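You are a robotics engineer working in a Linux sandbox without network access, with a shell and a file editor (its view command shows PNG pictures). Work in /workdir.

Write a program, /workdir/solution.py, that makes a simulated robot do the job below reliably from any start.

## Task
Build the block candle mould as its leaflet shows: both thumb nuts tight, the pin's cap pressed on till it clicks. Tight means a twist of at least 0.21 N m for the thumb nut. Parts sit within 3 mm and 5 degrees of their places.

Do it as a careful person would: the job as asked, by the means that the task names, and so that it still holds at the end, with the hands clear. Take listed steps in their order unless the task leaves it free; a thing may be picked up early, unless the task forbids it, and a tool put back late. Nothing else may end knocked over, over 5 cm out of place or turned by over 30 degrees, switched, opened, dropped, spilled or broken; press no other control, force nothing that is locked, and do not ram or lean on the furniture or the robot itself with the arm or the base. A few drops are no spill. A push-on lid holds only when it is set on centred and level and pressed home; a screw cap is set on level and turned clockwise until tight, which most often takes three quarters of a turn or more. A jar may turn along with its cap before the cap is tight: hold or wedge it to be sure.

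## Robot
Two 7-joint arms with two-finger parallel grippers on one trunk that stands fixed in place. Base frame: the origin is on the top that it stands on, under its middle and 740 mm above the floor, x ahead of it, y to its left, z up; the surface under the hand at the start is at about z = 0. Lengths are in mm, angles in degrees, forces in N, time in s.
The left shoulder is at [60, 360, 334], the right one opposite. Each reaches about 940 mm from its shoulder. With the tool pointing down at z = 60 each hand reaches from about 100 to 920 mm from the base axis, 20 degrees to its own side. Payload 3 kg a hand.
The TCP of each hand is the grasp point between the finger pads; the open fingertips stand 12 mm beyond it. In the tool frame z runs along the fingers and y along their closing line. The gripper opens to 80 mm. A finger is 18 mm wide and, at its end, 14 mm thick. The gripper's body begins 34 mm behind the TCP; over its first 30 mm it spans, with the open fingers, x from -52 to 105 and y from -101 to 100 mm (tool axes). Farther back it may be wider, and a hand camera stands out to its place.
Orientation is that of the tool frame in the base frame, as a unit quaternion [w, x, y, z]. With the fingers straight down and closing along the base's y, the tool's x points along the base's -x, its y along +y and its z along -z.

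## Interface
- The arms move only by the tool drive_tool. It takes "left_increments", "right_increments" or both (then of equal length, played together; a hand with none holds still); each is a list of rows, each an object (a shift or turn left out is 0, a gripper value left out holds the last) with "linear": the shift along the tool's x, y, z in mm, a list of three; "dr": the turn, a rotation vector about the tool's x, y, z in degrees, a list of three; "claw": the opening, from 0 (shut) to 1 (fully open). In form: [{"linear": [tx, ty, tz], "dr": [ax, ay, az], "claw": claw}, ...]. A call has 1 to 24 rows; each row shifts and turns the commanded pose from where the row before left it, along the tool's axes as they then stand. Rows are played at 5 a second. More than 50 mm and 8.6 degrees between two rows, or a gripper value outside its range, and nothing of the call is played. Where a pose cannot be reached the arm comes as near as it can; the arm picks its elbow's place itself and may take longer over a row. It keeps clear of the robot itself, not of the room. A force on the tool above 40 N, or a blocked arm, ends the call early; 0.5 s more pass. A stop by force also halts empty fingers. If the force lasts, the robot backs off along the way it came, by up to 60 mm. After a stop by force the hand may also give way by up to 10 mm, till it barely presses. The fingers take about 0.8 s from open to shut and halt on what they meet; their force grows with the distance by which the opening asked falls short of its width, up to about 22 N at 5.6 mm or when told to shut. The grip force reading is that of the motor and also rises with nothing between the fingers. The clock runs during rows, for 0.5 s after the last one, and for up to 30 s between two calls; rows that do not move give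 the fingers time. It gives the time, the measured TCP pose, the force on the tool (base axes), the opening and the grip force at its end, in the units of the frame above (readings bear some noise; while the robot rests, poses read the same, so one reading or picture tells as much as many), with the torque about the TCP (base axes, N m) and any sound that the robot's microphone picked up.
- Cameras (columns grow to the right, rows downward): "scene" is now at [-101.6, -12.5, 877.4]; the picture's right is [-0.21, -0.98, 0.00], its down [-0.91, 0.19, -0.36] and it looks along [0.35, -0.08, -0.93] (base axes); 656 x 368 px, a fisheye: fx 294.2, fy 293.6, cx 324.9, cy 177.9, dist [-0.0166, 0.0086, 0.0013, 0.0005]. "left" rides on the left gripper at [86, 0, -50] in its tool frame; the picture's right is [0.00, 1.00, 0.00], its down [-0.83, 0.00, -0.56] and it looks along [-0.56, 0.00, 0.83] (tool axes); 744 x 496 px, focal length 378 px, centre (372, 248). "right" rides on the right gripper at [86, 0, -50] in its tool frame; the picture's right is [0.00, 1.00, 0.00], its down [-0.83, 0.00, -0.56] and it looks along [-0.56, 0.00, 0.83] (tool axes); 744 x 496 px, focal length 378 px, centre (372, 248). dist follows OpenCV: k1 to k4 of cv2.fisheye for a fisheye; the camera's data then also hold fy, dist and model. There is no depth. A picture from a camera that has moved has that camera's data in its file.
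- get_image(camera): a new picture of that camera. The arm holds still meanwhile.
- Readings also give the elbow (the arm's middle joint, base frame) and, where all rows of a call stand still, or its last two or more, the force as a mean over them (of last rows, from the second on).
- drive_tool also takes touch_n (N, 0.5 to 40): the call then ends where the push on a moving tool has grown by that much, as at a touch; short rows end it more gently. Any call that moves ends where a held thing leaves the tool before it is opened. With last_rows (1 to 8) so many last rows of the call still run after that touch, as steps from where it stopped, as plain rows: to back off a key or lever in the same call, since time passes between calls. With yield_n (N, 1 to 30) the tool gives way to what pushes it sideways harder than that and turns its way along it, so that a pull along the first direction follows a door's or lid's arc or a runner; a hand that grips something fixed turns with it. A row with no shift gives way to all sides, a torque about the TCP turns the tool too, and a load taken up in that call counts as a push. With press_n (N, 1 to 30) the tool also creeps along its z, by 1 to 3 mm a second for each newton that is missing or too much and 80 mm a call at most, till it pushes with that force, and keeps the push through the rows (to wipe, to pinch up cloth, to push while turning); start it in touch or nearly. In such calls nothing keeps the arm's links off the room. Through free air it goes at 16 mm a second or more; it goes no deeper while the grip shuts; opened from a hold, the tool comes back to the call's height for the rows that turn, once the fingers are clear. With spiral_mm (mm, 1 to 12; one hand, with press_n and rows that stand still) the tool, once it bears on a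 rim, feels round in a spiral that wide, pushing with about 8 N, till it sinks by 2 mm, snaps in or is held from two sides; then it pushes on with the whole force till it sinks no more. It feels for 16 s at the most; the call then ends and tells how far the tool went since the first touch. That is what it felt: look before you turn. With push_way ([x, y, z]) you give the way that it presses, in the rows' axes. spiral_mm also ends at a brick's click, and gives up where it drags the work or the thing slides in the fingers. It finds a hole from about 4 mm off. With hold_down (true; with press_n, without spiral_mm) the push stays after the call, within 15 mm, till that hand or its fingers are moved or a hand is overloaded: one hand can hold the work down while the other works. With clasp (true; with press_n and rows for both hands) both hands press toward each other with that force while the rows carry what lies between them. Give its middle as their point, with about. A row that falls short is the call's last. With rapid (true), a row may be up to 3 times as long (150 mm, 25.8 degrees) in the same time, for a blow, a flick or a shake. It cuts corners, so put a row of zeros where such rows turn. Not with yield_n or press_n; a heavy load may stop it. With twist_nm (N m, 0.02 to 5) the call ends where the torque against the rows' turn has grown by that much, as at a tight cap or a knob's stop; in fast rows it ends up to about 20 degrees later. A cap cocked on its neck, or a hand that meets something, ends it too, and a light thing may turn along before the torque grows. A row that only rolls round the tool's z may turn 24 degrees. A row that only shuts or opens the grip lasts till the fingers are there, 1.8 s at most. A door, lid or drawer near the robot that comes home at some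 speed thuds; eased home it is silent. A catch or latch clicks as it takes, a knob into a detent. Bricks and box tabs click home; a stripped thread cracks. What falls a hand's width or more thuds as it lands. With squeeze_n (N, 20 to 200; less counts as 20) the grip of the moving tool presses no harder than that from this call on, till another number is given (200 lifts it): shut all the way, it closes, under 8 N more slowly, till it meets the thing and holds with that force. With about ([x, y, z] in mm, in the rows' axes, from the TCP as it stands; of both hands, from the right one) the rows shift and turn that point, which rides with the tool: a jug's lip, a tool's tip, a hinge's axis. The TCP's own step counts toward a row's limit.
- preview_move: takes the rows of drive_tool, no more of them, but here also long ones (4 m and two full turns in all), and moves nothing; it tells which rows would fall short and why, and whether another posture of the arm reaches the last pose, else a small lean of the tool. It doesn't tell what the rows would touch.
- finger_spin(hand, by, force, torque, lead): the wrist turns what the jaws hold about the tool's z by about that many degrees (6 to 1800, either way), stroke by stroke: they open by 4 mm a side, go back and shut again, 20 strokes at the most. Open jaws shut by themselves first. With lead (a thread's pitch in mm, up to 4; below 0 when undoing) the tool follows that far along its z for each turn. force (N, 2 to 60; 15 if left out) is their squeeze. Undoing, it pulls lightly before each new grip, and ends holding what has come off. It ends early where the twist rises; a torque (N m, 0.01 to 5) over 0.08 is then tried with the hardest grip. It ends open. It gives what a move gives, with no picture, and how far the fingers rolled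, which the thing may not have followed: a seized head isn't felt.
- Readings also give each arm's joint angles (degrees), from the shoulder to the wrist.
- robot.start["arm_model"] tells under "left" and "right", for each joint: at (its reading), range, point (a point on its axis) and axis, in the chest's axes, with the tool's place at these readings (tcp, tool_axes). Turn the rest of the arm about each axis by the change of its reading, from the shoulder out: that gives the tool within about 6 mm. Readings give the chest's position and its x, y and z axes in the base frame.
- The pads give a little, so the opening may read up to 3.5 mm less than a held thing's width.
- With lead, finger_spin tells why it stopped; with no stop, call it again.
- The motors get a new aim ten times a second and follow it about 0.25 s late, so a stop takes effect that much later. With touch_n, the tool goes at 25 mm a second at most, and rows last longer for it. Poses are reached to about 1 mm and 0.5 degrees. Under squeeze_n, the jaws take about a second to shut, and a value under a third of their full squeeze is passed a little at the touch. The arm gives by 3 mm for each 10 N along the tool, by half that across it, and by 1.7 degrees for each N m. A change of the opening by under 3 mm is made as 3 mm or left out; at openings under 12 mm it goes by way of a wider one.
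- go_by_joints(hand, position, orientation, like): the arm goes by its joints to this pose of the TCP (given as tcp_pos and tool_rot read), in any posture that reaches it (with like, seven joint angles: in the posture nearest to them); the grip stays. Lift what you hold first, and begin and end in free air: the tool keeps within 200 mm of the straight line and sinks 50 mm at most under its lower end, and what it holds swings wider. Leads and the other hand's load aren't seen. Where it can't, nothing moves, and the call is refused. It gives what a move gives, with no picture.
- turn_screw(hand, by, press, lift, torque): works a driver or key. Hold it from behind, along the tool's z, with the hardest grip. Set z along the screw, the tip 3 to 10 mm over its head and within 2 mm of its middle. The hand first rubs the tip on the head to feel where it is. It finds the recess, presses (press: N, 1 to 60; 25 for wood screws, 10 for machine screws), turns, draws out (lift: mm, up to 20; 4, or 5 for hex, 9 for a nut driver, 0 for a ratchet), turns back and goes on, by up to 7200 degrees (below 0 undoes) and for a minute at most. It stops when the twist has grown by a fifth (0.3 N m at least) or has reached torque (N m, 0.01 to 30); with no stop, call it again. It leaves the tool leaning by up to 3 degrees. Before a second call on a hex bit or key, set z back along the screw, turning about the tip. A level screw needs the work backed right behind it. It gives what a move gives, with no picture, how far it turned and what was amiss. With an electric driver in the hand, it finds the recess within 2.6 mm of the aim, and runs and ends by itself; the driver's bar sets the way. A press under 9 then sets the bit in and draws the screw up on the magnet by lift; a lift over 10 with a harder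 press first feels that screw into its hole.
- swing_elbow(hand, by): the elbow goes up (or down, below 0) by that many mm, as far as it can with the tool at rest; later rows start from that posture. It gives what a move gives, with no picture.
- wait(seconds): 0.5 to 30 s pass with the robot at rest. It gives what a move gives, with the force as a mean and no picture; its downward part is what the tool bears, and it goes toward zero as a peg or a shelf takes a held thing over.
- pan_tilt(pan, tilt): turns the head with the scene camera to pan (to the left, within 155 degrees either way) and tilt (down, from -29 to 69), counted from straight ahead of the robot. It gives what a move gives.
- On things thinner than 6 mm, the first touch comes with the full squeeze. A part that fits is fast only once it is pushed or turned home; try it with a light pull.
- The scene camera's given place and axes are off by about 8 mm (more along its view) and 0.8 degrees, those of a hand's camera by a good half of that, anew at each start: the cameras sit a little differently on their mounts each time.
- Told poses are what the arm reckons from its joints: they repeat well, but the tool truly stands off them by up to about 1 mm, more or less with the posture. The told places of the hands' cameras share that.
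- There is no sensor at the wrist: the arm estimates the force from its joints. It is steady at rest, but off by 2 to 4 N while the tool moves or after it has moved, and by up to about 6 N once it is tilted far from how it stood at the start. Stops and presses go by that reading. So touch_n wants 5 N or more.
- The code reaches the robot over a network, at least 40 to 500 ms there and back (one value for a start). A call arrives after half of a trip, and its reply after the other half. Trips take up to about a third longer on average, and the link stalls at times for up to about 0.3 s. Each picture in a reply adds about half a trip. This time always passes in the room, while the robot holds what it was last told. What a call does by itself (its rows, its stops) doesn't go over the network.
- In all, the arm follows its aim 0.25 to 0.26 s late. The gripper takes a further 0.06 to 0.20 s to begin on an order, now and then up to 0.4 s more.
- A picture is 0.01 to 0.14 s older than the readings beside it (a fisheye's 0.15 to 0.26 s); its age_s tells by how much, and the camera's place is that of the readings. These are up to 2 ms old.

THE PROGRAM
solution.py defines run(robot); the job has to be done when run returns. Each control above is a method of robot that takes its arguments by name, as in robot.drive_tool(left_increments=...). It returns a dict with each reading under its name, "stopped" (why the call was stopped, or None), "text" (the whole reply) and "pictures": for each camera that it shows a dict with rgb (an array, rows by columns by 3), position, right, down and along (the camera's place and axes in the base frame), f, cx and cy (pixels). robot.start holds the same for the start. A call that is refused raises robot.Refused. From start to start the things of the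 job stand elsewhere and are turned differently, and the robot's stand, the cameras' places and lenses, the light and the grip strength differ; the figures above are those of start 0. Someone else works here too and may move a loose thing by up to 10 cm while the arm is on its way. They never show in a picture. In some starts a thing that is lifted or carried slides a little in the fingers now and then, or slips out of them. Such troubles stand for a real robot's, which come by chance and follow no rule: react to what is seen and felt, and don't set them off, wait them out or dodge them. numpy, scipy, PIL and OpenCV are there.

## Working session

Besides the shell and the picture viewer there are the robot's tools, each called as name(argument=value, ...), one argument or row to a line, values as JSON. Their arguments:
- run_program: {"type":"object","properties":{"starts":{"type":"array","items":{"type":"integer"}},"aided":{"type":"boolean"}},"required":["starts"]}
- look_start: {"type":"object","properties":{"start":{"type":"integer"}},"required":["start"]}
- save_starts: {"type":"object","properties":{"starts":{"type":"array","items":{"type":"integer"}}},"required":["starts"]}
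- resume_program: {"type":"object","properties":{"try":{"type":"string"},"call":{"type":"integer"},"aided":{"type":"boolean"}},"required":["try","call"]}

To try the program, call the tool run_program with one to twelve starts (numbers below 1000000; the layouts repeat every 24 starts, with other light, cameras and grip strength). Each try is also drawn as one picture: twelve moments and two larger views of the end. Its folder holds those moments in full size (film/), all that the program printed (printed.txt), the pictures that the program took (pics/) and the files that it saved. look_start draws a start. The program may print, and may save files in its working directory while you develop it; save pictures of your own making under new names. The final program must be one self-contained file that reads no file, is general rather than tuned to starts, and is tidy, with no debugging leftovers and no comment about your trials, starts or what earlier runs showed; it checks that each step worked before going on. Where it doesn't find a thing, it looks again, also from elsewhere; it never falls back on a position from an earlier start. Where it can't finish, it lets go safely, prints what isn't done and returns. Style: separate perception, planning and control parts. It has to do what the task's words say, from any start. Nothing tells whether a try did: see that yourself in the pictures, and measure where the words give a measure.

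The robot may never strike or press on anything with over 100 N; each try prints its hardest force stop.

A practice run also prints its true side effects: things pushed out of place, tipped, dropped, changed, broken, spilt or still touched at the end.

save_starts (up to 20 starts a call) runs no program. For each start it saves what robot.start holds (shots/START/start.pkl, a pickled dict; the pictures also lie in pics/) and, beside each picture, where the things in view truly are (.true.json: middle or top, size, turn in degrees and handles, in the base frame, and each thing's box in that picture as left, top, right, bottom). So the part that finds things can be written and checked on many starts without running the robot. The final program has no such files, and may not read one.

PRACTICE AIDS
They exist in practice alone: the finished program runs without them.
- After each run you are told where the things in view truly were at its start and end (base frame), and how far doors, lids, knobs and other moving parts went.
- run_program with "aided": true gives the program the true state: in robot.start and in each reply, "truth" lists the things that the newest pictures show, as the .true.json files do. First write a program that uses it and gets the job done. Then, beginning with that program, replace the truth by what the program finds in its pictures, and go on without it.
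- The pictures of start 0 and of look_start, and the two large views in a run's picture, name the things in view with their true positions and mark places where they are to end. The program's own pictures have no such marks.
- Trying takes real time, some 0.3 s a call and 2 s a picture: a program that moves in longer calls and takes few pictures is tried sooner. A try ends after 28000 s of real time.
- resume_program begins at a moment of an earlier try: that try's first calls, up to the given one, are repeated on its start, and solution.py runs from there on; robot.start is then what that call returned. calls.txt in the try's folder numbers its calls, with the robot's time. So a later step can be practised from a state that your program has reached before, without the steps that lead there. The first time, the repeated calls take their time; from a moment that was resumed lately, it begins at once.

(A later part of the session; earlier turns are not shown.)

```bash
cd /workdir; ls; wc -l src/*.py; cat src/00*.py src/10_geometry.py src/20_kit.py
```

```text
dev
pics
runs
shots
solution.py
src
start0
tmp
  129 src/10_geometry.py
  310 src/20_kit.py
  356 src/30_perception.py
  130 src/40_arm_model.py
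  329 src/50_planner.py
  252 src/60_control.py
  182 src/70_lookout.py
  248 src/80_job.py
 1936 total
"""Builds the block candle mould as its leaflet shows.

The file has five parts: geometry, the kit, perception, planning and control, and then the job.
Lengths are in mm and angles in degrees; poses are 4 x 4 matrices in the robot's base frame.
"""
import copy
import itertools
from dataclasses import dataclass, field

import cv2
import numpy as np
from scipy.optimize import least_squares
from scipy.spatial import cKDTree
from scipy.spatial.transform import Rotation


class Trouble(Exception):
    """A step did not work; the text says what was seen or felt."""


# ================================================================================================
# Geometry
# ================================================================================================

def shift(x=0.0, y=0.0, z=0.0):
    pose = np.eye(4)
    pose[:3, 3] = x, y, z
    return pose


def turn(x=0.0, y=0.0, z=0.0):
    """The turn about the rotation vector (x, y, z)."""
    pose = np.eye(4)
    pose[:3, :3] = cv2.Rodrigues(np.radians([float(x), float(y), float(z)]))[0]
    return pose


def upright(x, y, z=0.0, yaw=0.0):
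    return shift(x, y, z) @ turn(z=yaw)


def nudge(step):
    """The pose of six numbers: a shift, then a rotation vector."""
    return shift(*step[:3]) @ turn(*step[3:6])


def as_step(pose):
    return np.r_[pose[:3, 3], Rotation.from_matrix(pose[:3, :3]).as_rotvec(degrees=True)]


def inverse(pose):
    return np.linalg.inv(pose)


def between(start, end, length, angle=8.0):
    """Poses in equal steps on the straight way from one pose to another, without the first."""
    step = as_step(inverse(start) @ end)
    count = int(np.ceil(max(np.linalg.norm(step[:3]) / length, np.linalg.norm(step[3:]) / angle, 1e-6)))
    return [start @ nudge(step * (k + 1) / count) for k in range(count)]


def carry(pose, points):
    return np.asarray(points, float) @ pose[:3, :3].T + pose[:3, 3]


def yaw_of(pose):
    return float(np.degrees(np.arctan2(pose[1, 0], pose[0, 0])))


def tilt_of(pose):
    return float(np.degrees(np.arccos(np.clip(pose[2, 2], -1, 1))))


def turned_like(pose, yaw):
    """A pose turned on the spot about the upright."""
    return upright(*pose[:3, 3], yaw) @ shift(*-pose[:3, 3]) @ pose


def apart(first, second):
    """The level distance between two poses."""
    return float(np.linalg.norm(first[:2, 3] - second[:2, 3]))


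def is_near(first, second, length, angle):
    step = as_step(inverse(first) @ second)
    return np.linalg.norm(step[:3]) <= length and np.linalg.norm(step[3:]) <= angle


def unit(vectors):
    return vectors / np.maximum(np.linalg.norm(vectors, axis=-1, keepdims=True), 1e-9)


def box(x, y, z):
    """A box from its three (low, high) spans; a single number is a half width."""
    return np.array([(-span, span) if np.isscalar(span) else span for span in (x, y, z)], float).T


def drum(radius, span, x=0.0):
    """Boxes that about fill an upright cylinder from within."""
    halves = [radius * np.array([np.cos(angle), np.sin(angle)])
              for angle in np.radians([45] if radius < 4 else [17, 45, 73])]
    return [box((x - along, x + along), across, span) for along, across in halves]


def box_distance(points, boxes):
    """Signed distances of points (..., 3) from each of the boxes: (..., number of boxes)."""
    boxes = np.asarray(boxes)
    out = np.maximum(boxes[:, 0] - points[..., None, :], points[..., None, :] - boxes[:, 1])
    return np.linalg.norm(np.maximum(out, 0), axis=-1) + np.minimum(out.max(axis=-1), 0)


def box_skin(solid, spacing):
    """Points on the faces of a box."""
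    axes = [np.linspace(low, high, int(np.ceil((high - low) / spacing)) + 1) for low, high in solid.T]
    grid = np.stack(np.meshgrid(*axes), -1).reshape(-1, 3)
    return grid[((grid == solid[0]) | (grid == solid[1])).any(axis=1)]


def rectangle(half_x, half_y, x=0.0, y=0.0):
    return np.array([[-1, -1], [1, -1], [1, 1], [-1, 1]]) * [half_x, half_y] + [x, y]


def ring(radius, sides, x=0.0, y=0.0):
    angles = np.arange(sides) * 2 * np.pi / sides
    return np.c_[x + radius * np.cos(angles), y + radius * np.sin(angles)]


UP = np.array([0.0, 0.0, 1.0])
FINGERS_DOWN = np.diag([-1.0, 1.0, -1.0, 1.0])


# ================================================================================================
# The kit
# ================================================================================================

class Shape:
    """The edges that a camera can see of a thing, and boxes that fill it."""

    def __init__(self, spacing, *solids):
        self.spacing = spacing
        self.solids = np.array(solids)
        self.skin = np.concatenate([box_skin(solid, max(5.0, spacing)) for solid in solids])
        self.corners = np.concatenate([box_skin(solid, 999) for solid in solids])
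        self.edges = np.zeros((0, 4, 3))  # a point, the edge's way, and the normals of its two faces
        self.rods, self.domes = [], []

    def line(self, start, end, face, other_face):
        start, way = np.array(start, float), np.subtract(end, start)
        count = max(1, round(np.linalg.norm(way) / self.spacing) - 1)
        samples = [[start + way * (k + 1) / (count + 1), unit(way), face, other_face]
                   for k in range(count)]
        self.edges = np.concatenate([self.edges, samples])
        return self

    def rim(self, outline, z, up=1, hole=False):
        """The border of a face that looks up or down; outlines run anticlockwise."""
        for start, end in zip(outline, np.roll(outline, -1, axis=0)):
            side = [0, 0, up] if hole else np.cross([*unit(end - start), 0], [0, 0, 1])
            self.line([*start, z], [*end, z], [0, 0, up], side)
        return self

    def prism(self, outline, low, high):
        ways = np.c_[unit(np.roll(outline, -1, axis=0) - outline), np.zeros(len(outline))]
        for corner, before, after in zip(outline, np.roll(ways, 1, axis=0), ways):
            if np.cross(before, after)[2] > 0:
                self.line([*corner, low], [*corner, high], *np.cross([before, after], [0, 0, 1]))
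        return self.rim(outline, high).rim(outline, low, up=-1)

    def bore(self, outline, low, high):
        return self.rim(outline, high, hole=True).rim(outline, low, up=-1, hole=True)

    def dome(self, radius, top, fillet):
        """The rounded upper border of a round thing, which shows only on the far side."""
        self.domes.append((radius - fillet, top - fillet, fillet))
        return self

    def rod(self, radius, low, high, x=0.0):
        self.rods.append((radius, low, high, x))
        return self

    def joined(self, parts):
        """This shape with others on it, which are given with their places, turned by quarter turns."""
        whole = copy.copy(self)
        for shape, place in parts:
            edges = shape.edges @ place[:3, :3].T
            edges[:, 0] += place[:3, 3]
            whole.edges = np.concatenate([whole.edges, edges[::3]])
            whole.solids = np.concatenate([whole.solids, np.sort(carry(place, shape.solids), axis=1)])
        return whole

    def seen_from(self, eye):
        """Points on the edges that face an eye, and the edges' ways there."""
        facing = np.einsum('nk,nfk->nf', unit(eye - self.edges[:, 0]), self.edges[:, 2:]).max(axis=1)
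        seen = [self.edges[facing > 0.12, :2]]
        for radius, low, high, x in self.rods:
            off = eye[:2] - [x, 0]
            if np.linalg.norm(off) > 2 * radius:
                heights = np.linspace(low, high, round((high - low) / self.spacing) + 2)[1:-1]
                for side in (1, -1):
                    angle = np.arctan2(off[1], off[0]) + side * np.arccos(radius / np.linalg.norm(off))
                    seen.append([[[x + radius * np.cos(angle), radius * np.sin(angle), z], [0, 0, 1]]
                                 for z in heights])
        for radius, z, fillet in self.domes:
            outward = level_spots(ring(1, 40 if radius > 3 else 16), 0)
            along, up = outward @ eye - radius, eye[2] - z
            slope = np.arctan2(up, along) - np.arccos(fillet / np.maximum(np.hypot(along, up), fillet))
            points = outward * (radius + fillet * np.cos(slope))[:, None] + np.outer(z + fillet * np.sin(slope), UP)
            ways = unit(np.roll(points, -1, axis=0) - np.roll(points, 1, axis=0))
            seen.append(np.stack([points, ways], axis=1)[(slope > 0.05) & (slope < np.pi / 2)])
        return np.concatenate(seen).transpose(1, 0, 2)


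def level_spots(outline, z):
    return np.c_[outline, np.full(len(outline), z)]


def axis_spots(low, high):
    return np.outer(np.linspace(low, high, 6), [0, 0, 1])


BASE_TOP, POST_TOP, BAR_TOP, STUD_TIP, STUD_X, SOCKET_AT = 21.0, 107.0, 125.0, 138.0, 78.0, 36.0
THREAD, LEAD = 6.5, 1.0  # how far a nut is screwed down from where it drops to, and how far with each turn
SOCKETS = rectangle(SOCKET_AT, SOCKET_AT)


def base_shape():
    studs = [solid for x in (-STUD_X, STUD_X)
             for solid in drum(6, (BASE_TOP, POST_TOP), x) + drum(3, (POST_TOP, STUD_TIP), x)]
    shape = Shape(3.0, box(95, 56, (0, BASE_TOP)), *studs).prism(rectangle(95, 56), 0, BASE_TOP)
    shape.rim(rectangle(24, 24), BASE_TOP, hole=True)
    for x, y in SOCKETS:
        shape.rim(rectangle(9.5, 9.5, x, y), BASE_TOP, hole=True)
    for x in (-STUD_X, STUD_X):
        shape.rod(6, BASE_TOP, POST_TOP, x).rod(3, POST_TOP + 2, STUD_TIP - 2, x)
    return shape


def post_shape():
    side = np.array([(-9, -9), (-2.5, -9), (-2.5, -5), (2.5, -5), (2.5, -9)])
    outline = np.concatenate([side @ turn(z=90 * k)[:2, :2].T for k in range(4)])
    ribs = [box(x, y, (0, 100)) for x in ((-9, -2.5), (2.5, 9)) for y in ((-9, -2.5), (2.5, 9))]
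    shape = Shape(5.0, box(5, 5, (0, 100)), *ribs).prism(outline, 0, 100)
    shape.spacing = 1.3
    return shape.rim(outline, 100).rim(outline, 0, up=-1)


def wall_shape():
    shape = Shape(4.0, box(30.5, 2, (0, 86))).prism(rectangle(30.5, 2), 0, 86)
    shape.spacing = 1.0
    for x in (-30.5, 30.5):
        for z, up in ((0, -1), (86, 1)):
            shape.line([x, -2, z], [x, 2, z], [0, 0, up], [np.sign(x), 0, 0])
    return shape


def frame_shape():
    half = np.array([(-47, -47), (47, -47), (47, -13), (90, -13), (90, 13), (47, 13)])
    rails = [box(*spans, (0, 10)) for rail in ((-47, -29), (29, 47))
             for spans in ((47, rail), (rail, 47))]
    shape = Shape(3.0, *rails, box((47, 90), 13, (0, 10)), box((-90, -47), 13, (0, 10)))
    shape.prism(np.r_[half, -half], 0, 10).prism(rectangle(29, 29)[::-1], 0, 10)
    return shape.bore(ring(3.75, 12, STUD_X), 0, 10).bore(ring(3.75, 12, -STUD_X), 0, 10)


def bar_shape():
    shape = Shape(3.0, box(90, 9, (0, 8))).prism(rectangle(90, 9), 0, 8).bore(ring(3.3, 12), 0, 8)
    return shape.bore(ring(3.75, 12, STUD_X), 0, 8).bore(ring(3.75, 12, -STUD_X), 0, 8)


def rack_shape():
    shape = Shape(5.0, box(73.3, 126.2, (0, 18))).prism(rectangle(73.3, 126.2), 0, 18)
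    for x, y in rectangle(25, 25, -26.5, 78.5):
        shape.rim(rectangle(10, 10, x, y), 18, hole=True)
    return shape.rim(ring(11.4, 24, 50.4, 78.5), 18, hole=True)


@dataclass(eq=False)
class Hold:
    """A way to hold a part: the tool's pose in the part's frame, and the width between the fingers."""
    pose: np.ndarray
    width: float
    cost: float = 0.0
    rough: bool = False  # good only for moving the part to a better spot


def holds(width, floor, places, yaws, pitches=(0, 12, -12, 25, -25, 38, -38, 50)):
    """Holds whose fingertips reach down to a floor, at places (x, y) of the part turned by yaws."""
    found = []
    for (rank, (x, y)), yaw, pitch in itertools.product(enumerate(places), yaws, pitches):
        lean = np.radians(abs(pitch))
        at = turn(z=yaw) @ shift(x, y, floor + 12 * np.cos(lean) + 9 * np.sin(lean))
        found.append(Hold(at @ FINGERS_DOWN @ turn(y=pitch), width, abs(pitch) / 12 + 0.3 * rank))
    return found


def rough_holds(width, floor, reaches, yaws):
    """Holds on the near side of a low part by a hand that leans as far as the table lets it."""
    leaning = [hold for reach in reaches for side, pitch in ((-1, -24), (1, 46))
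               for hold in holds(width, floor, [(side * reach, 0)], yaws, [pitch])]
    return [Hold(hold.pose, width, 4 + np.hypot(*hold.pose[:2, 3]) / width, True) for hold in leaning]


@dataclass(eq=False)
class Kind:
    """One sort of thing. Its frame has the origin under its middle and z up, as it is built in."""
    name: str
    shape: Shape
    paint: str
    spots: np.ndarray  # points inside it, where a camera sees its paint
    period: float = 180.0  # the turn about z after which it looks the same
    rests: tuple = (np.eye(4),)  # the ways it can lie on the table
    holds: list = field(default_factory=list)

    @property
    def twins(self):
        """The turns that leave it looking the same."""
        return [turn(z=yaw) for yaw in np.arange(0, 360, self.period or 22.5)]


BASE = Kind('base', base_shape(), 'metal', level_spots(np.r_[[(0, 0)], rectangle(88, 49)], 18))
RACK = Kind('rack', rack_shape(), 'wood', period=360.0,
            spots=level_spots(np.r_[[(30, 0)], rectangle(45, 118, 20), rectangle(18, 40, 45)], 16))
LEAFLET = Kind('leaflet', Shape(12.0, box(210, (0, 4), (0, 297))).prism(rectangle(210, 2, 0, 2), 0, 297),
               'paper', np.array([(x, 2, 6) for x in (0, -200, -100, 100, 200)]), 360.0, (turn(x=-27),))
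REST = Kind('rest', Shape(5.0, box(42, 75, (0, 12))), 'wood', np.zeros((0, 3)))
PAD = Kind('pad', Shape(2.0, box(23, 23, (0, 14))).prism(rectangle(23, 23), 0, 14)
           .rim(ring(11, 24), 14, hole=True), 'pink', level_spots(ring(17, 8), 12), 90.0)
PIN = Kind('pin', Shape(3.0, *drum(2, (0, 118)), *drum(10, (0, 5))).rod(2, 6, 117)
           .rim(ring(10, 24), 5).rim(ring(10, 24), 0, up=-1).dome(2, 118, 0.5), 'metal', axis_spots(5, 110), 0.0)
POST = Kind('post', post_shape(), 'metal', axis_spots(25, 95), 90.0)
WALL_SPOTS = np.array([(x, 0, z) for z in (50, 80) for x in (0, -20, 20)])
FLUTED_WALL = Kind('fluted wall', wall_shape(), 'teal', WALL_SPOTS)
SMOOTH_WALL = Kind('smooth wall', wall_shape(), 'amber', WALL_SPOTS)
FRAME = Kind('frame', frame_shape(), 'black',
             level_spots(np.r_[ring(38, 4), rectangle(38, 38), [(62, 0), (-62, 0)]], 8),
             rests=(shift(z=12),))
BAR = Kind('bar', bar_shape(), 'red', level_spots([(x, 0) for x in (12, -12, 45, -45, 66, -66)], 6),
           rests=(shift(z=12),))
NUT = Kind('nut', Shape(2.0, *drum(13.8, (4, 14))).rim(ring(13.8, 36), 14).rod(13.8, 4, 14)
           .rim(ring(13.8, 36), 4, up=-1).rim(ring(3.25, 12), 14, hole=True),
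           'brass', level_spots(ring(8.5, 6), 12), 0.0)
CAP = Kind('cap', Shape(1.5, *drum(9, (0, 14))).rim(ring(9, 36), 0, up=-1).rod(9, 0, 12)
           .dome(9, 15, 3), 'black', level_spots(np.r_[[(0, 0)], ring(4, 5)], 8), 0.0)
RACKED = (PIN, POST, FLUTED_WALL, SMOOTH_WALL)

HALVES, QUARTERS, ALL_ROUND = (0, 180), (0, 90, 180, 270), np.arange(0, 360, 22.5)
PAD.holds = holds(46, 5.5, [(0, 0), (-15, 0), (15, 0)], QUARTERS, (0, 15, -15, 30, -30, -38, 50))
PAD.holds += rough_holds(46, 2, (15, 23), QUARTERS)
PIN.holds = holds(4, 98, [(0, 0)], ALL_ROUND)
POST.holds = holds(18, 77, [(0, 0)], QUARTERS)
FLUTED_WALL.holds = SMOOTH_WALL.holds = holds(4, 70, [(0, 0), (-14.5, 0), (14.5, 0)], HALVES)
FRAME.holds = holds(18, 1, [(17, 38), (17, -38), (-17, 38), (-17, -38)], HALVES) + holds(
    26, 1, [(60, 0), (-60, 0)], HALVES)
BAR.holds = holds(18, 1, [(-14, 0), (14, 0), (-45, 0), (45, 0)], HALVES)
NUT.holds = holds(27.5, 3, [(0, 0)], ALL_ROUND) + rough_holds(27.5, 2, (4, 8), ALL_ROUND)
CAP.holds = holds(18, 2, [(0, 0)], ALL_ROUND) + rough_holds(18, 2, (4, 7), ALL_ROUND)
# Poses of the shut fingers with their tips, or the lower edge of these, just over the cap's middle.
CAP_PUSHES = [hold for pitch, x in ((0, 0), (20, -4.4), (-20, 4.4), (35, -0.5), (-35, 0.5))
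              for hold in holds(0, 19, [(x, 0)], ALL_ROUND, [pitch])]


@dataclass(eq=False)
class Seat:
    """Where a part belongs on another, and through what depth it is guided on its way down."""
    kind: Kind
    place: np.ndarray
    depth: float
    on: object = None
    drops: tuple = (0,)  # the heights above its place at which it may be let go
    guides: list = field(default_factory=list)  # the seats of the parts whose tops lead it in
    part: object = None  # what sits in it
    fast: bool = False  # whether that is screwed tight or has clicked home

    @property
    def pose(self):
        return self.place if self.on is None else self.on.pose @ self.place

    @property
    def mouth(self):
        """Its pose, moved as far as the tops of its guides stand off their own places."""
        if not self.guides:
            return self.pose
        tops = [[0, 0, guide.kind.shape.corners[:, 2].max()] for guide in self.guides]
        due = np.array([carry(guide.pose, top) for guide, top in zip(self.guides, tops)])[:, :2] @ [1, 1j]
        seen = np.array([carry(guide.part.pose, top) for guide, top in zip(self.guides, tops)])[:, :2] @ [1, 1j]
        off = (seen - due).mean()
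        yaw = np.angle((seen[-1] - seen[0]) * np.conj(due[-1] - due[0]), deg=True) if len(due) > 1 else 0
        return shift(off.real, off.imag) @ self.pose @ turn(z=yaw)


def leaflet_steps(base):
    """The seats of the leaflet's steps 2 to 9, in their order."""
    pad = Seat(PAD, shift(z=17), 4, base, drops=(0, 1))
    pin = Seat(PIN, shift(z=26), 5, base, guides=[pad])
    posts = [Seat(POST, shift(x, y, 7), 14, base) for x, y in SOCKETS]
    walls = [Seat(kind, turn(z=90 * k) @ shift(0, -SOCKET_AT, BASE_TOP), POST_TOP - BASE_TOP, base,
                  drops=(0, 6, 13, 20), guides=[posts[k], posts[(k + 1) % 4]])
             for kind, k in ((FLUTED_WALL, 1), (FLUTED_WALL, 3), (SMOOTH_WALL, 0), (SMOOTH_WALL, 2))]
    return [pad, pin, *posts, *walls, Seat(FRAME, shift(z=107), 31, base), Seat(BAR, shift(z=117), 27, base, guides=[pin]),
            *(Seat(NUT, shift(x, 0, BAR_TOP + THREAD), 6.5, base) for x in (-STUD_X, STUD_X)),
            Seat(CAP, shift(z=136), 8, base, guides=[pin])]


def rack_slots(rack):
    """The rack's slots; either kind of wall may stand in those of the walls."""
    return [Seat(PIN, shift(50.4, 78.5, 5), 13, rack),
            *(Seat(POST, shift(x, y, 5), 13, rack) for x, y in rectangle(25, 25, -26.5, 78.5)),
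            *(Seat(kind, shift(-26.5, 3.5 - 38 * k, 5), 13, rack)
              for k in range(4) for kind in (FLUTED_WALL, SMOOTH_WALL))]


@dataclass(eq=False)
class Thing:
    """A thing in the room. Its place is counted from what it stands on, and moves with that."""
    kind: Kind
    place: np.ndarray
    on: object = None
    drift: np.ndarray = field(default_factory=shift)  # how far off its place the latest pictures show it

    @property
    def anchor(self):
        return self.place if self.on is None else self.on.pose @ self.place

    @property
    def pose(self):
        return self.anchor @ self.drift

    def put(self, pose, on=None):
        self.place, self.on, self.drift = pose if on is None else inverse(on.pose) @ pose, on, shift()


def hand_solids(opening):
    """Boxes that fill the gripper and its camera, in the tool frame; the first six are the fingers."""
    fingers = [box(half, np.sort(side * (opening / 2 + np.array(out))), span) for side in (1, -1)
               for half, out, span in ((9, (0, 14), (-10, 12)), (10.5, (0, 21), (-22, -10)),
                                       (10.5, (0, 27), (-35, -22)))]
    return np.array([*fingers, box(22, 101, (-103, -34)), box((-52, -22), 16, (-76, -38)),
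                     box((76, 117), 14, (-80, -41)), box((22, 100), 14, (-103, -66)),
                     box(45, 45, (-170, -100))])cat: 'src/00*.py': No such file or directory
```

```bash
cd /workdir; cat src/30_perception.py
```

```text
# ================================================================================================
# Perception
# ================================================================================================

# Spans of hue (degrees), saturation, and brightness as a share of the picture's median.
PAINTS = {
    'metal': ((0, 360), (0, 0.3), (0.25, 9)), 'paper': ((0, 360), (0, 0.35), (0.5, 9)),
    'black': ((0, 360), (0, 0.45), (0, 0.7)), 'wood': ((18, 48), (0.2, 0.75), (0.3, 9)),
    'pink': ((305, 368), (0.12, 0.6), (0.5, 9)), 'red': ((345, 378), (0.4, 1), (0.3, 9)),
    'brass': ((25, 62), (0.5, 1), (0.3, 9)), 'teal': ((140, 215), (0.12, 1), (0.15, 9)),
    'amber': ((20, 55), (0.2, 0.9), (0.25, 9)),
}
LYING = (4, 4, 0.7, 0.3, 0.3, 4)  # how far a first guess at a thing on the table may be off
UNSEEN = 0.35  # what an edge counts for where a picture can't show it


@dataclass
class Sighting:
    pose: np.ndarray
    support: float  # the share of the edge points in view that lie on an edge of the picture
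    points: int


def best_of(sightings):
    return max(sightings, key=lambda seen: seen.support, default=Sighting(shift(), 0.0, 0))


class View:
    """One picture of a hand camera, with the pose of the tool and the camera's place on it."""

    def __init__(self, picture, tool, mount, opening):
        self.rgb = picture['rgb'].astype(np.float32)
        self.focal, self.centre = picture['f'], np.array([picture['cx'], picture['cy']]) - 0.5
        self.tool, self.mount, self.opening = tool, mount, opening
        self.in_front = [(tool, hand_solids(opening)[:6])]
        self._maps = {}

    def past(self, pose, solids):
        """The same picture, blind also where it shows a part in the hand."""
        view = copy.copy(self)
        view.in_front, view._maps = [*self.in_front, (pose, solids)], {}
        return view

    @property
    def camera(self):
        return self.tool @ self.mount

    @property
    def eye(self):
        return self.camera[:3, 3]

    def pixels(self, points):
        local = (points - self.eye) @ self.camera[:3, :3]
        return local[..., :2] / np.maximum(local[..., 2:], 1e-3) * self.focal + self.centre

    def cells(self, points):
        """Rows and columns of points; those outside the picture fall on its border."""
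        at = np.clip(self.pixels(points) + 0.5, 0, np.array(self.rgb.shape[1::-1]) - 1).astype(int)
        return at[..., 1], at[..., 0]

    def _kept(self, key, make):
        if key not in self._maps:
            self._maps[key] = make()
        return self._maps[key]

    @property
    def blind(self):
        """The picture's border, and where it shows the fingers."""
        def make():
            mask = np.ones(self.rgb.shape[:2], np.uint8)
            mask[6:-6, 6:-6] = 0
            for pose, solids in self.in_front:
                for solid in solids:
                    skin = carry(pose, box_skin(solid, 20))
                    ahead = self.pixels(skin[(skin - self.eye) @ self.camera[:3, 2] > 10])
                    if len(ahead):
                        cv2.fillConvexPoly(mask, cv2.convexHull(ahead.round().astype(np.int32)), 1)
            return cv2.dilate(mask, np.ones((5, 5), np.uint8)) > 0
        return self._kept('blind', make)

    def painted(self, paint):
        """1 where the picture shows a paint, 0 where it doesn't, a half where it is blind or dazzled."""
        def make():
            hue, saturation, value = cv2.split(cv2.cvtColor(cv2.blur(self.rgb, (3, 3)), cv2.COLOR_RGB2HSV))
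            hues, *spans = PAINTS[paint]
            mask = (hue - hues[0]) % 360 <= hues[1] - hues[0]
            for levels, (low, high) in zip((saturation, value / np.median(value[~self.blind])), spans):
                mask &= (levels >= low) & (levels <= high)
            glare = (value > 235) & ~mask
            return np.where(self.blind | glare, 0.5, mask).astype(np.float32)
        return self._kept(paint, make)

    def edge_maps(self, spread):
        """For eight ways of an edge: how clear an edge of that way lies within so many pixels."""
        def make():
            smooth = cv2.GaussianBlur(self.rgb, (0, 0), 0.8)
            gx, gy = (cv2.Sobel(smooth, -1, *order, scale=1 / 8) for order in ((1, 0), (0, 1)))
            rises = [np.linalg.norm(gy * np.float32(np.cos(way)) - gx * np.float32(np.sin(way)), axis=2)
                     for way in np.arange(8) * np.pi / 8]
            disc = cv2.getStructuringElement(cv2.MORPH_ELLIPSE, (2 * spread + 1,) * 2)
            maps = []
            for k in range(8):
                clear = np.clip((rises[k] - 1.5 * rises[k - 4] - 1) / 8, 0, 1)
                clear = cv2.blur(cv2.dilate(clear, disc), (spread | 1, spread | 1))
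                maps.append(np.where(self.blind, UNSEEN, clear))
            return np.array(maps, np.float32)
        return self._kept(spread, make)

    def sees(self, points, blockers):
        """Which points are in the picture and behind none of the (pose, boxes) blockers."""
        seen = ~self.blind[self.cells(points)]
        for pose, solids in blockers:
            starts = carry(inverse(pose), points)[:, None]
            ways = unit(carry(inverse(pose), self.eye) - starts) + 1e-9
            low, high = (solids[:, 0] + 0.3 - starts) / ways, (solids[:, 1] - 0.3 - starts) / ways
            enter, leave = np.minimum(low, high).max(axis=2), np.maximum(low, high).min(axis=2)
            near = np.linalg.norm(self.eye - points, axis=1)[:, None]
            seen &= ~((enter > 0.5) & (enter < leave) & (enter < near)).any(axis=1)
        return seen

    def edge_offsets(self, at, across, reach):
        """How far across, in pixels, the picture's edge lies from each point, and if there is one."""
        steps = np.arange(-reach - 1, reach + 1.01, 0.5)
        beside = np.array([-1, 0, 1])[:, None] * (across[:, None, None, ::-1] * [1, -1])
        grid = at[:, None, None] + steps[:, None, None] * across[:, None, None] + beside
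        samples = cv2.remap(self.rgb, grid.reshape(len(at), -1, 2).astype(np.float32), None, cv2.INTER_CUBIC)
        profile = samples.reshape(len(at), len(steps), 3, 3).mean(axis=2)
        rise = np.linalg.norm(profile[:, 2:] - profile[:, :-2], axis=2)
        before, here, after, steps = rise[:, :-2], rise[:, 1:-1], rise[:, 2:], steps[2:-2]
        merit = here * (here >= before) * (here >= after) * np.exp(-0.5 * (steps / reach) ** 2)
        best = np.arange(len(at)), merit.argmax(axis=1)
        bend = np.minimum(before - 2 * here + after, -1e-6)[best]
        return steps[best[1]] + np.clip(0.25 * (before - after)[best] / bend, -0.25, 0.25), merit[best] > 6

    def outline(self, shape, pose, blockers):
        """The edge points of a shape that this picture should show, and the edges' ways."""
        points, ways = shape.seen_from(carry(inverse(pose), self.eye))
        seen = self.sees(carry(pose, points), [*blockers, (pose, shape.solids)])
        return points[seen], ways[seen]


def fit(views, shape, start, pivot, slack, blockers=(), reaches=(4, 3, 2, 1.5, 1.5)):
    """Draws a pose onto the pictures' edges. Slack is how far it may be off, in the pivot's axes."""
    def placed(step):
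        return pivot @ nudge(step) @ inverse(pivot) @ start

    step, stiffness = np.zeros(6), 1 / np.square(slack)
    for reach in reaches:
        pose, rows = placed(step), [np.zeros((0, 8))]
        for view in views:
            points, ways = view.outline(shape, pose, blockers)
            if len(points):
                at = view.pixels(carry(pose, points))
                across = unit(view.pixels(carry(pose, points + 0.1 * ways)) - at)[:, ::-1] * [1, -1]
                slopes = [((view.pixels(carry(placed(step + small), points)) - at) * across).sum(axis=1)
                          for small in np.eye(6) * 0.01]
                rows.append(np.c_[np.transpose(slopes) / 0.01, np.transpose(view.edge_offsets(at, across, reach))])
        rows = np.concatenate(rows)
        slopes, offsets, found, change = rows[:, :6], rows[:, 6], rows[:, 7] > 0, np.zeros(6)
        for _ in range(5):
            weights = found / (1 + ((offsets - slopes @ change) / max(0.35, reach / 4)) ** 2)
            change = np.linalg.solve(slopes.T * weights @ slopes + np.diag(stiffness),
                                     slopes.T * weights @ offsets - stiffness * step)
        step = step + change
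    on_edge = found & (np.abs(offsets - slopes @ change) < 0.8)
    return Sighting(placed(step), on_edge.sum() / max(len(rows), 1), len(rows))


def edge_merit(view, shape, pose, shifts, grain, blockers):
    """How well a shape's edges lie on the picture's when it is moved by each of some close shifts."""
    middle = shift(*shifts.mean(axis=0)) @ pose
    facing = len(shape.seen_from(carry(inverse(middle), view.eye))[0])
    points, ways = view.outline(shape, middle, blockers)
    if not len(points):
        return np.full(len(shifts), UNSEEN)
    some = np.linspace(0, len(points) - 1, min(len(points), 110)).astype(int)
    way = view.pixels(carry(middle, (points + ways)[some])) - view.pixels(carry(middle, points[some]))
    bins = np.round(np.arctan2(way[:, 1], way[:, 0]) * 8 / np.pi).astype(int) % 8
    spread = int(np.clip(0.7 * grain * view.focal / np.linalg.norm(view.eye - middle[:3, 3]), 1, 6))
    merit = view.edge_maps(spread)[(bins, *view.cells(carry(pose, points[some]) + shifts[:, None]))]
    return UNSEEN + (merit.mean(axis=1) - UNSEEN) * len(points) / facing


def paint_merit(views, kind, pose, shifts=np.zeros((1, 3))):
    """The share of a thing's spots that show its paint, when it is moved by each of the shifts."""
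    points = carry(pose, kind.spots) + shifts[:, None]
    return np.mean([view.painted(kind.paint)[view.cells(points)].mean(axis=1) for view in views], axis=0)


def likely_poses(views, shape, trials, grain, blockers):
    """Trials are pairs of a pose and shifts for it. Gives the best of every patch, best first."""
    best = {}
    for pose, shifts in trials:
        patches = (shifts[:, :2] + 25) // 50 @ [1, 1000]
        for patch in np.unique(patches):
            near = shifts[patches == patch]
            merit = np.mean([edge_merit(view, shape, pose, near, grain, blockers) for view in views], axis=0)
            if merit.max() > best.get(patch, (-1,))[0]:
                best[patch] = merit.max(), shift(*near[merit.argmax()]) @ pose
    return [pose for _, pose in sorted(best.values(), key=lambda pair: -pair[0])]


def lattice(step, *halves):
    """Points a step apart in a box around the origin."""
    axes = [np.arange(-(half // step), half // step + 1) * step for half in halves]
    return np.stack(np.meshgrid(*axes, indexing='ij'), -1).reshape(-1, len(halves)).astype(float)


def track(views, shape, pose, slack, blockers, pivot=None):
    """Finds a shape about where it should be: tries poses within twice the slack, then fits the best."""
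    pivot = pose if pivot is None else pivot
    corners = carry(inverse(pivot) @ pose, shape.corners)
    levers = np.radians([np.linalg.norm(np.delete(corners, axis, 1), axis=1).max() for axis in range(3)])
    spans = 2 * np.r_[slack[:3], levers * slack[3:]]
    grain = max(2.5 * np.linalg.norm(views[-1].eye - pose[:3, 3]) / views[-1].focal, spans.max() / 6.1)
    shifts, trials = lattice(grain, *spans[:3]) @ pivot[:3, :3].T, []
    for swing in lattice(grain, *spans[3:]):
        turned = pivot @ turn(*swing / levers) @ inverse(pivot) @ pose
        merit = np.mean([edge_merit(view, shape, turned, shifts, grain, blockers) for view in views], axis=0)
        merit -= 0.02 * (np.linalg.norm(shifts, axis=1) + np.linalg.norm(swing)) / spans.max()
        trials.append((merit.max(), shift(*shifts[merit.argmax()]) @ turned))
    starts = [pose, *(start for _, start in sorted(trials, key=lambda trial: -trial[0])[:2])]
    return best_of(fit(views, shape, start, pivot, slack, blockers, (6, 4, 3, 2, 1.5, 1.5)) for start in starts)


def find_again(views, shape, pose, slack, wide_slack, blockers, pivot=None):
    """Tracks a shape that should not have moved. Gives the sighting and whether it clearly did move."""
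    steady = track(views, shape, pose, slack, blockers, pivot)
    if steady.support < 0.85:
        moved = track(views, shape, pose, wide_slack, blockers, pivot)
        if moved.support > steady.support + 0.15:
            return moved, True
    return steady, False


class Grip:
    """A part in a hand, and what the hand's pictures show of how it sits there."""
    FIRM, SLID = (0.2, 0.6, 0.2, 0.5, 0.1, 0.5), (3, 0.6, 4, 0.5, 5, 0.5)  # slacks in the tool's axes

    def __init__(self, side, thing, hold, pose, opening):
        self.side, self.thing, self.planned, self.opening = side, thing, hold, opening
        self.pose = self.anchor = pose
        self.squash = np.diag([1, opening / hold.width if thing.kind is PAD else 1, 1, 1])
        self.support = 1.0

    @property
    def hold(self):
        if self.planned.rough or is_near(self.planned.pose, inverse(self.pose), 1.5, 1.5):
            return self.planned
        return Hold(inverse(self.pose), self.planned.width)

    def watch(self, view):
        """Fits the part to a picture of its hand. Gives the picture for looking past the part."""
        shape, frame = self.thing.kind.shape, view.tool @ self.squash
        seen, slid = find_again([view], shape, frame @ self.anchor, self.FIRM, self.SLID, (), view.tool)
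        self.support = seen.support
        if seen.support > 0.4:
            self.pose = inverse(frame) @ seen.pose
            self.pose[:3, :3] = Rotation.from_matrix(self.pose[:3, :3]).as_matrix()
            if slid:
                log('  SLID', as_step(self.pose @ inverse(self.anchor)))
                self.anchor = self.pose
        return view.past(view.tool @ self.pose, shape.solids)


def true_mount(views, shape, poses, blockers):
    """The camera's place on the tool that lets a shape's poses in several pictures agree best."""
    marks = [view.outline(shape, pose, blockers)[0][::5] for view, pose in zip(views, poses)]
    seen = [view.pixels(carry(pose, points)) for view, pose, points in zip(views, poses, marks)]

    def misses(steps):
        mount, pose, rows = views[0].mount @ nudge(steps[:6]), poses[0] @ nudge(steps[6:]), []
        for view, points, pixels in zip(views, marks, seen):
            local = carry(inverse(view.tool @ mount) @ pose, points)
            rows.append((local[:, :2] / local[:, 2:] * view.focal + view.centre - pixels).ravel())
        return np.concatenate([*rows, steps[:6] / [5, 5, 5, 0.5, 0.5, 0.5]])

    steps = least_squares(misses, np.zeros(12), loss='soft_l1', f_scale=0.5).x
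    return views[0].mount @ nudge(steps[:6]), float(np.sqrt(np.mean(misses(steps) ** 2)))


class Table:
    """Where pictures from above show the table top bare, and where something covers it."""
    GRAIN, CORNER, CELLS = 3.0, np.array([-90.0, -870.0]), (250, 460)

    def __init__(self, views):
        self.views = views
        grid = np.dstack([np.indices(self.CELLS).transpose(1, 2, 0) * self.GRAIN + self.CORNER,
                          np.zeros(self.CELLS)])
        before_robot = (np.abs(grid[..., :2] - [280, -80]) < [200, 380]).all(axis=2)
        bare = np.zeros(self.CELLS, np.uint8)
        for view in views:
            cells = view.cells(grid)
            tint = np.log(cv2.blur(view.rgb, (3, 3))[cells] + 1) @ [[-0.5, 0.5], [1, 0], [-0.5, -0.5]]
            seen = ~view.blind[cells]
            sample = tint[seen & before_robot]
            green, warm = np.median(sample[sample[:, 0] > np.percentile(sample[:, 0], 45)], axis=0)
            bare |= seen & (np.abs(tint - [1.3 * green, warm]) < [0.78 * green, 0.07]).all(axis=2)
        _, labels, stats, _ = cv2.connectedComponentsWithStats(cv2.morphologyEx(bare, cv2.MORPH_OPEN, np.ones((3, 3))))
        bare = np.uint8((labels > 0) & (stats[labels, cv2.CC_STAT_AREA] > 1000))
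        top = cv2.fillConvexPoly(np.zeros_like(bare), cv2.convexHull(cv2.findNonZero(bare)), 1)
        self.points, self.covered = grid[top > 0], grid[top > bare]
        self._room = cv2.distanceTransform(bare, cv2.DIST_L2, 5) * self.GRAIN

    def room(self, points):
        """How far the table is bare around each point."""
        cells = np.clip((points[..., :2] - self.CORNER) / self.GRAIN + 0.5, 0, np.subtract(self.CELLS, 1)).astype(int)
        return self._room[cells[..., 0], cells[..., 1]]

    def strangers(self, clutter):
        """Points on whatever covers the table ahead of the robot's feet, away from the known things."""
        points = self.covered[(np.abs(self.covered[:, 0] - 320) < 140)]
        return points[clutter.distance(points) > 40][::2] + [0, 0, 36]

    def find(self, kind, blockers, where=None, yaws=None):
        """Sightings of a kind that lies by itself on the table, best first."""
        grain = self.GRAIN * (2 if np.ptp(kind.shape.corners, axis=0).max() > 150 else 1)
        where, trials = self.covered if where is None else where, []
        where = where[((where[:, :2] - self.CORNER) % grain == 0).all(axis=1)]
        for rest in kind.rests:
            rest = shift(*-carry(rest, kind.spots[0])[:2]) @ rest
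            outline = carry(rest, kind.shape.skin)[:, :2]
            step = np.degrees(1.5 * grain / np.linalg.norm(outline, axis=1).max())
            low, high = yaws or (0, kind.period if abs(rest[2, 2]) > 0.99 else 360)
            for yaw in np.arange(low, max(high, low + 1), step):
                pose, shifts = turn(z=yaw) @ rest, where
                for spot in carry(pose, kind.spots):
                    shifts = shifts[self.room(shifts + spot) <= 2 * self.GRAIN]
                shifts = shifts[self._apartness(kind, pose, shifts) >= 0.3]
                trials.append((pose, shifts[paint_merit(self.views, kind, pose, shifts) >= 0.45]))
        found = []
        for pose in likely_poses(self.views, kind.shape, trials, grain, blockers)[:8]:
            seen = fit(self.views, kind.shape, pose, shift(*pose[:3, 3]), LYING, blockers)
            seen.support *= min(1, seen.points / 30) * (1 + paint_merit(self.views, kind, seen.pose)[0]) / 2
            seen.support *= min(1, 0.5 + self._apartness(kind, seen.pose)[0])
            found.append(seen)
        return sorted(found, key=lambda seen: -seen.support)

    def find_near(self, shape, pose, blockers):
        """The best sighting of a large shape that has been pushed along the table from a pose."""
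        shifts = lattice(2 * self.GRAIN, 130, 130, 0)
        trials = [(turned_like(pose, yaw), shifts) for yaw in np.arange(-60, 61, 3)]
        return best_of(fit(self.views, shape, start, shift(*start[:3, 3]), LYING, blockers)
                       for start in likely_poses(self.views, shape, trials, 2 * self.GRAIN, blockers)[:6])

    def _apartness(self, kind, pose, shifts=np.zeros((1, 3))):
        """The share of a band around a thing in which the table is bare."""
        corners = carry(pose, kind.shape.corners)[:, :2].astype(np.float32)
        middle, size, angle = cv2.minAreaRect(corners)
        band = cv2.boxPoints((middle, np.add(size, 18), angle))
        sides = np.roll(band, -1, axis=0) - band
        band = np.concatenate([corner + np.outer(np.arange(0.5, count) / count, side) for corner, side in zip(band, sides)
                               for count in [round(16 * np.linalg.norm(side) / np.linalg.norm(sides, axis=1).sum())]])
        return (self.room(band + shifts[:, None, :2]) > 0).mean(axis=1)
```

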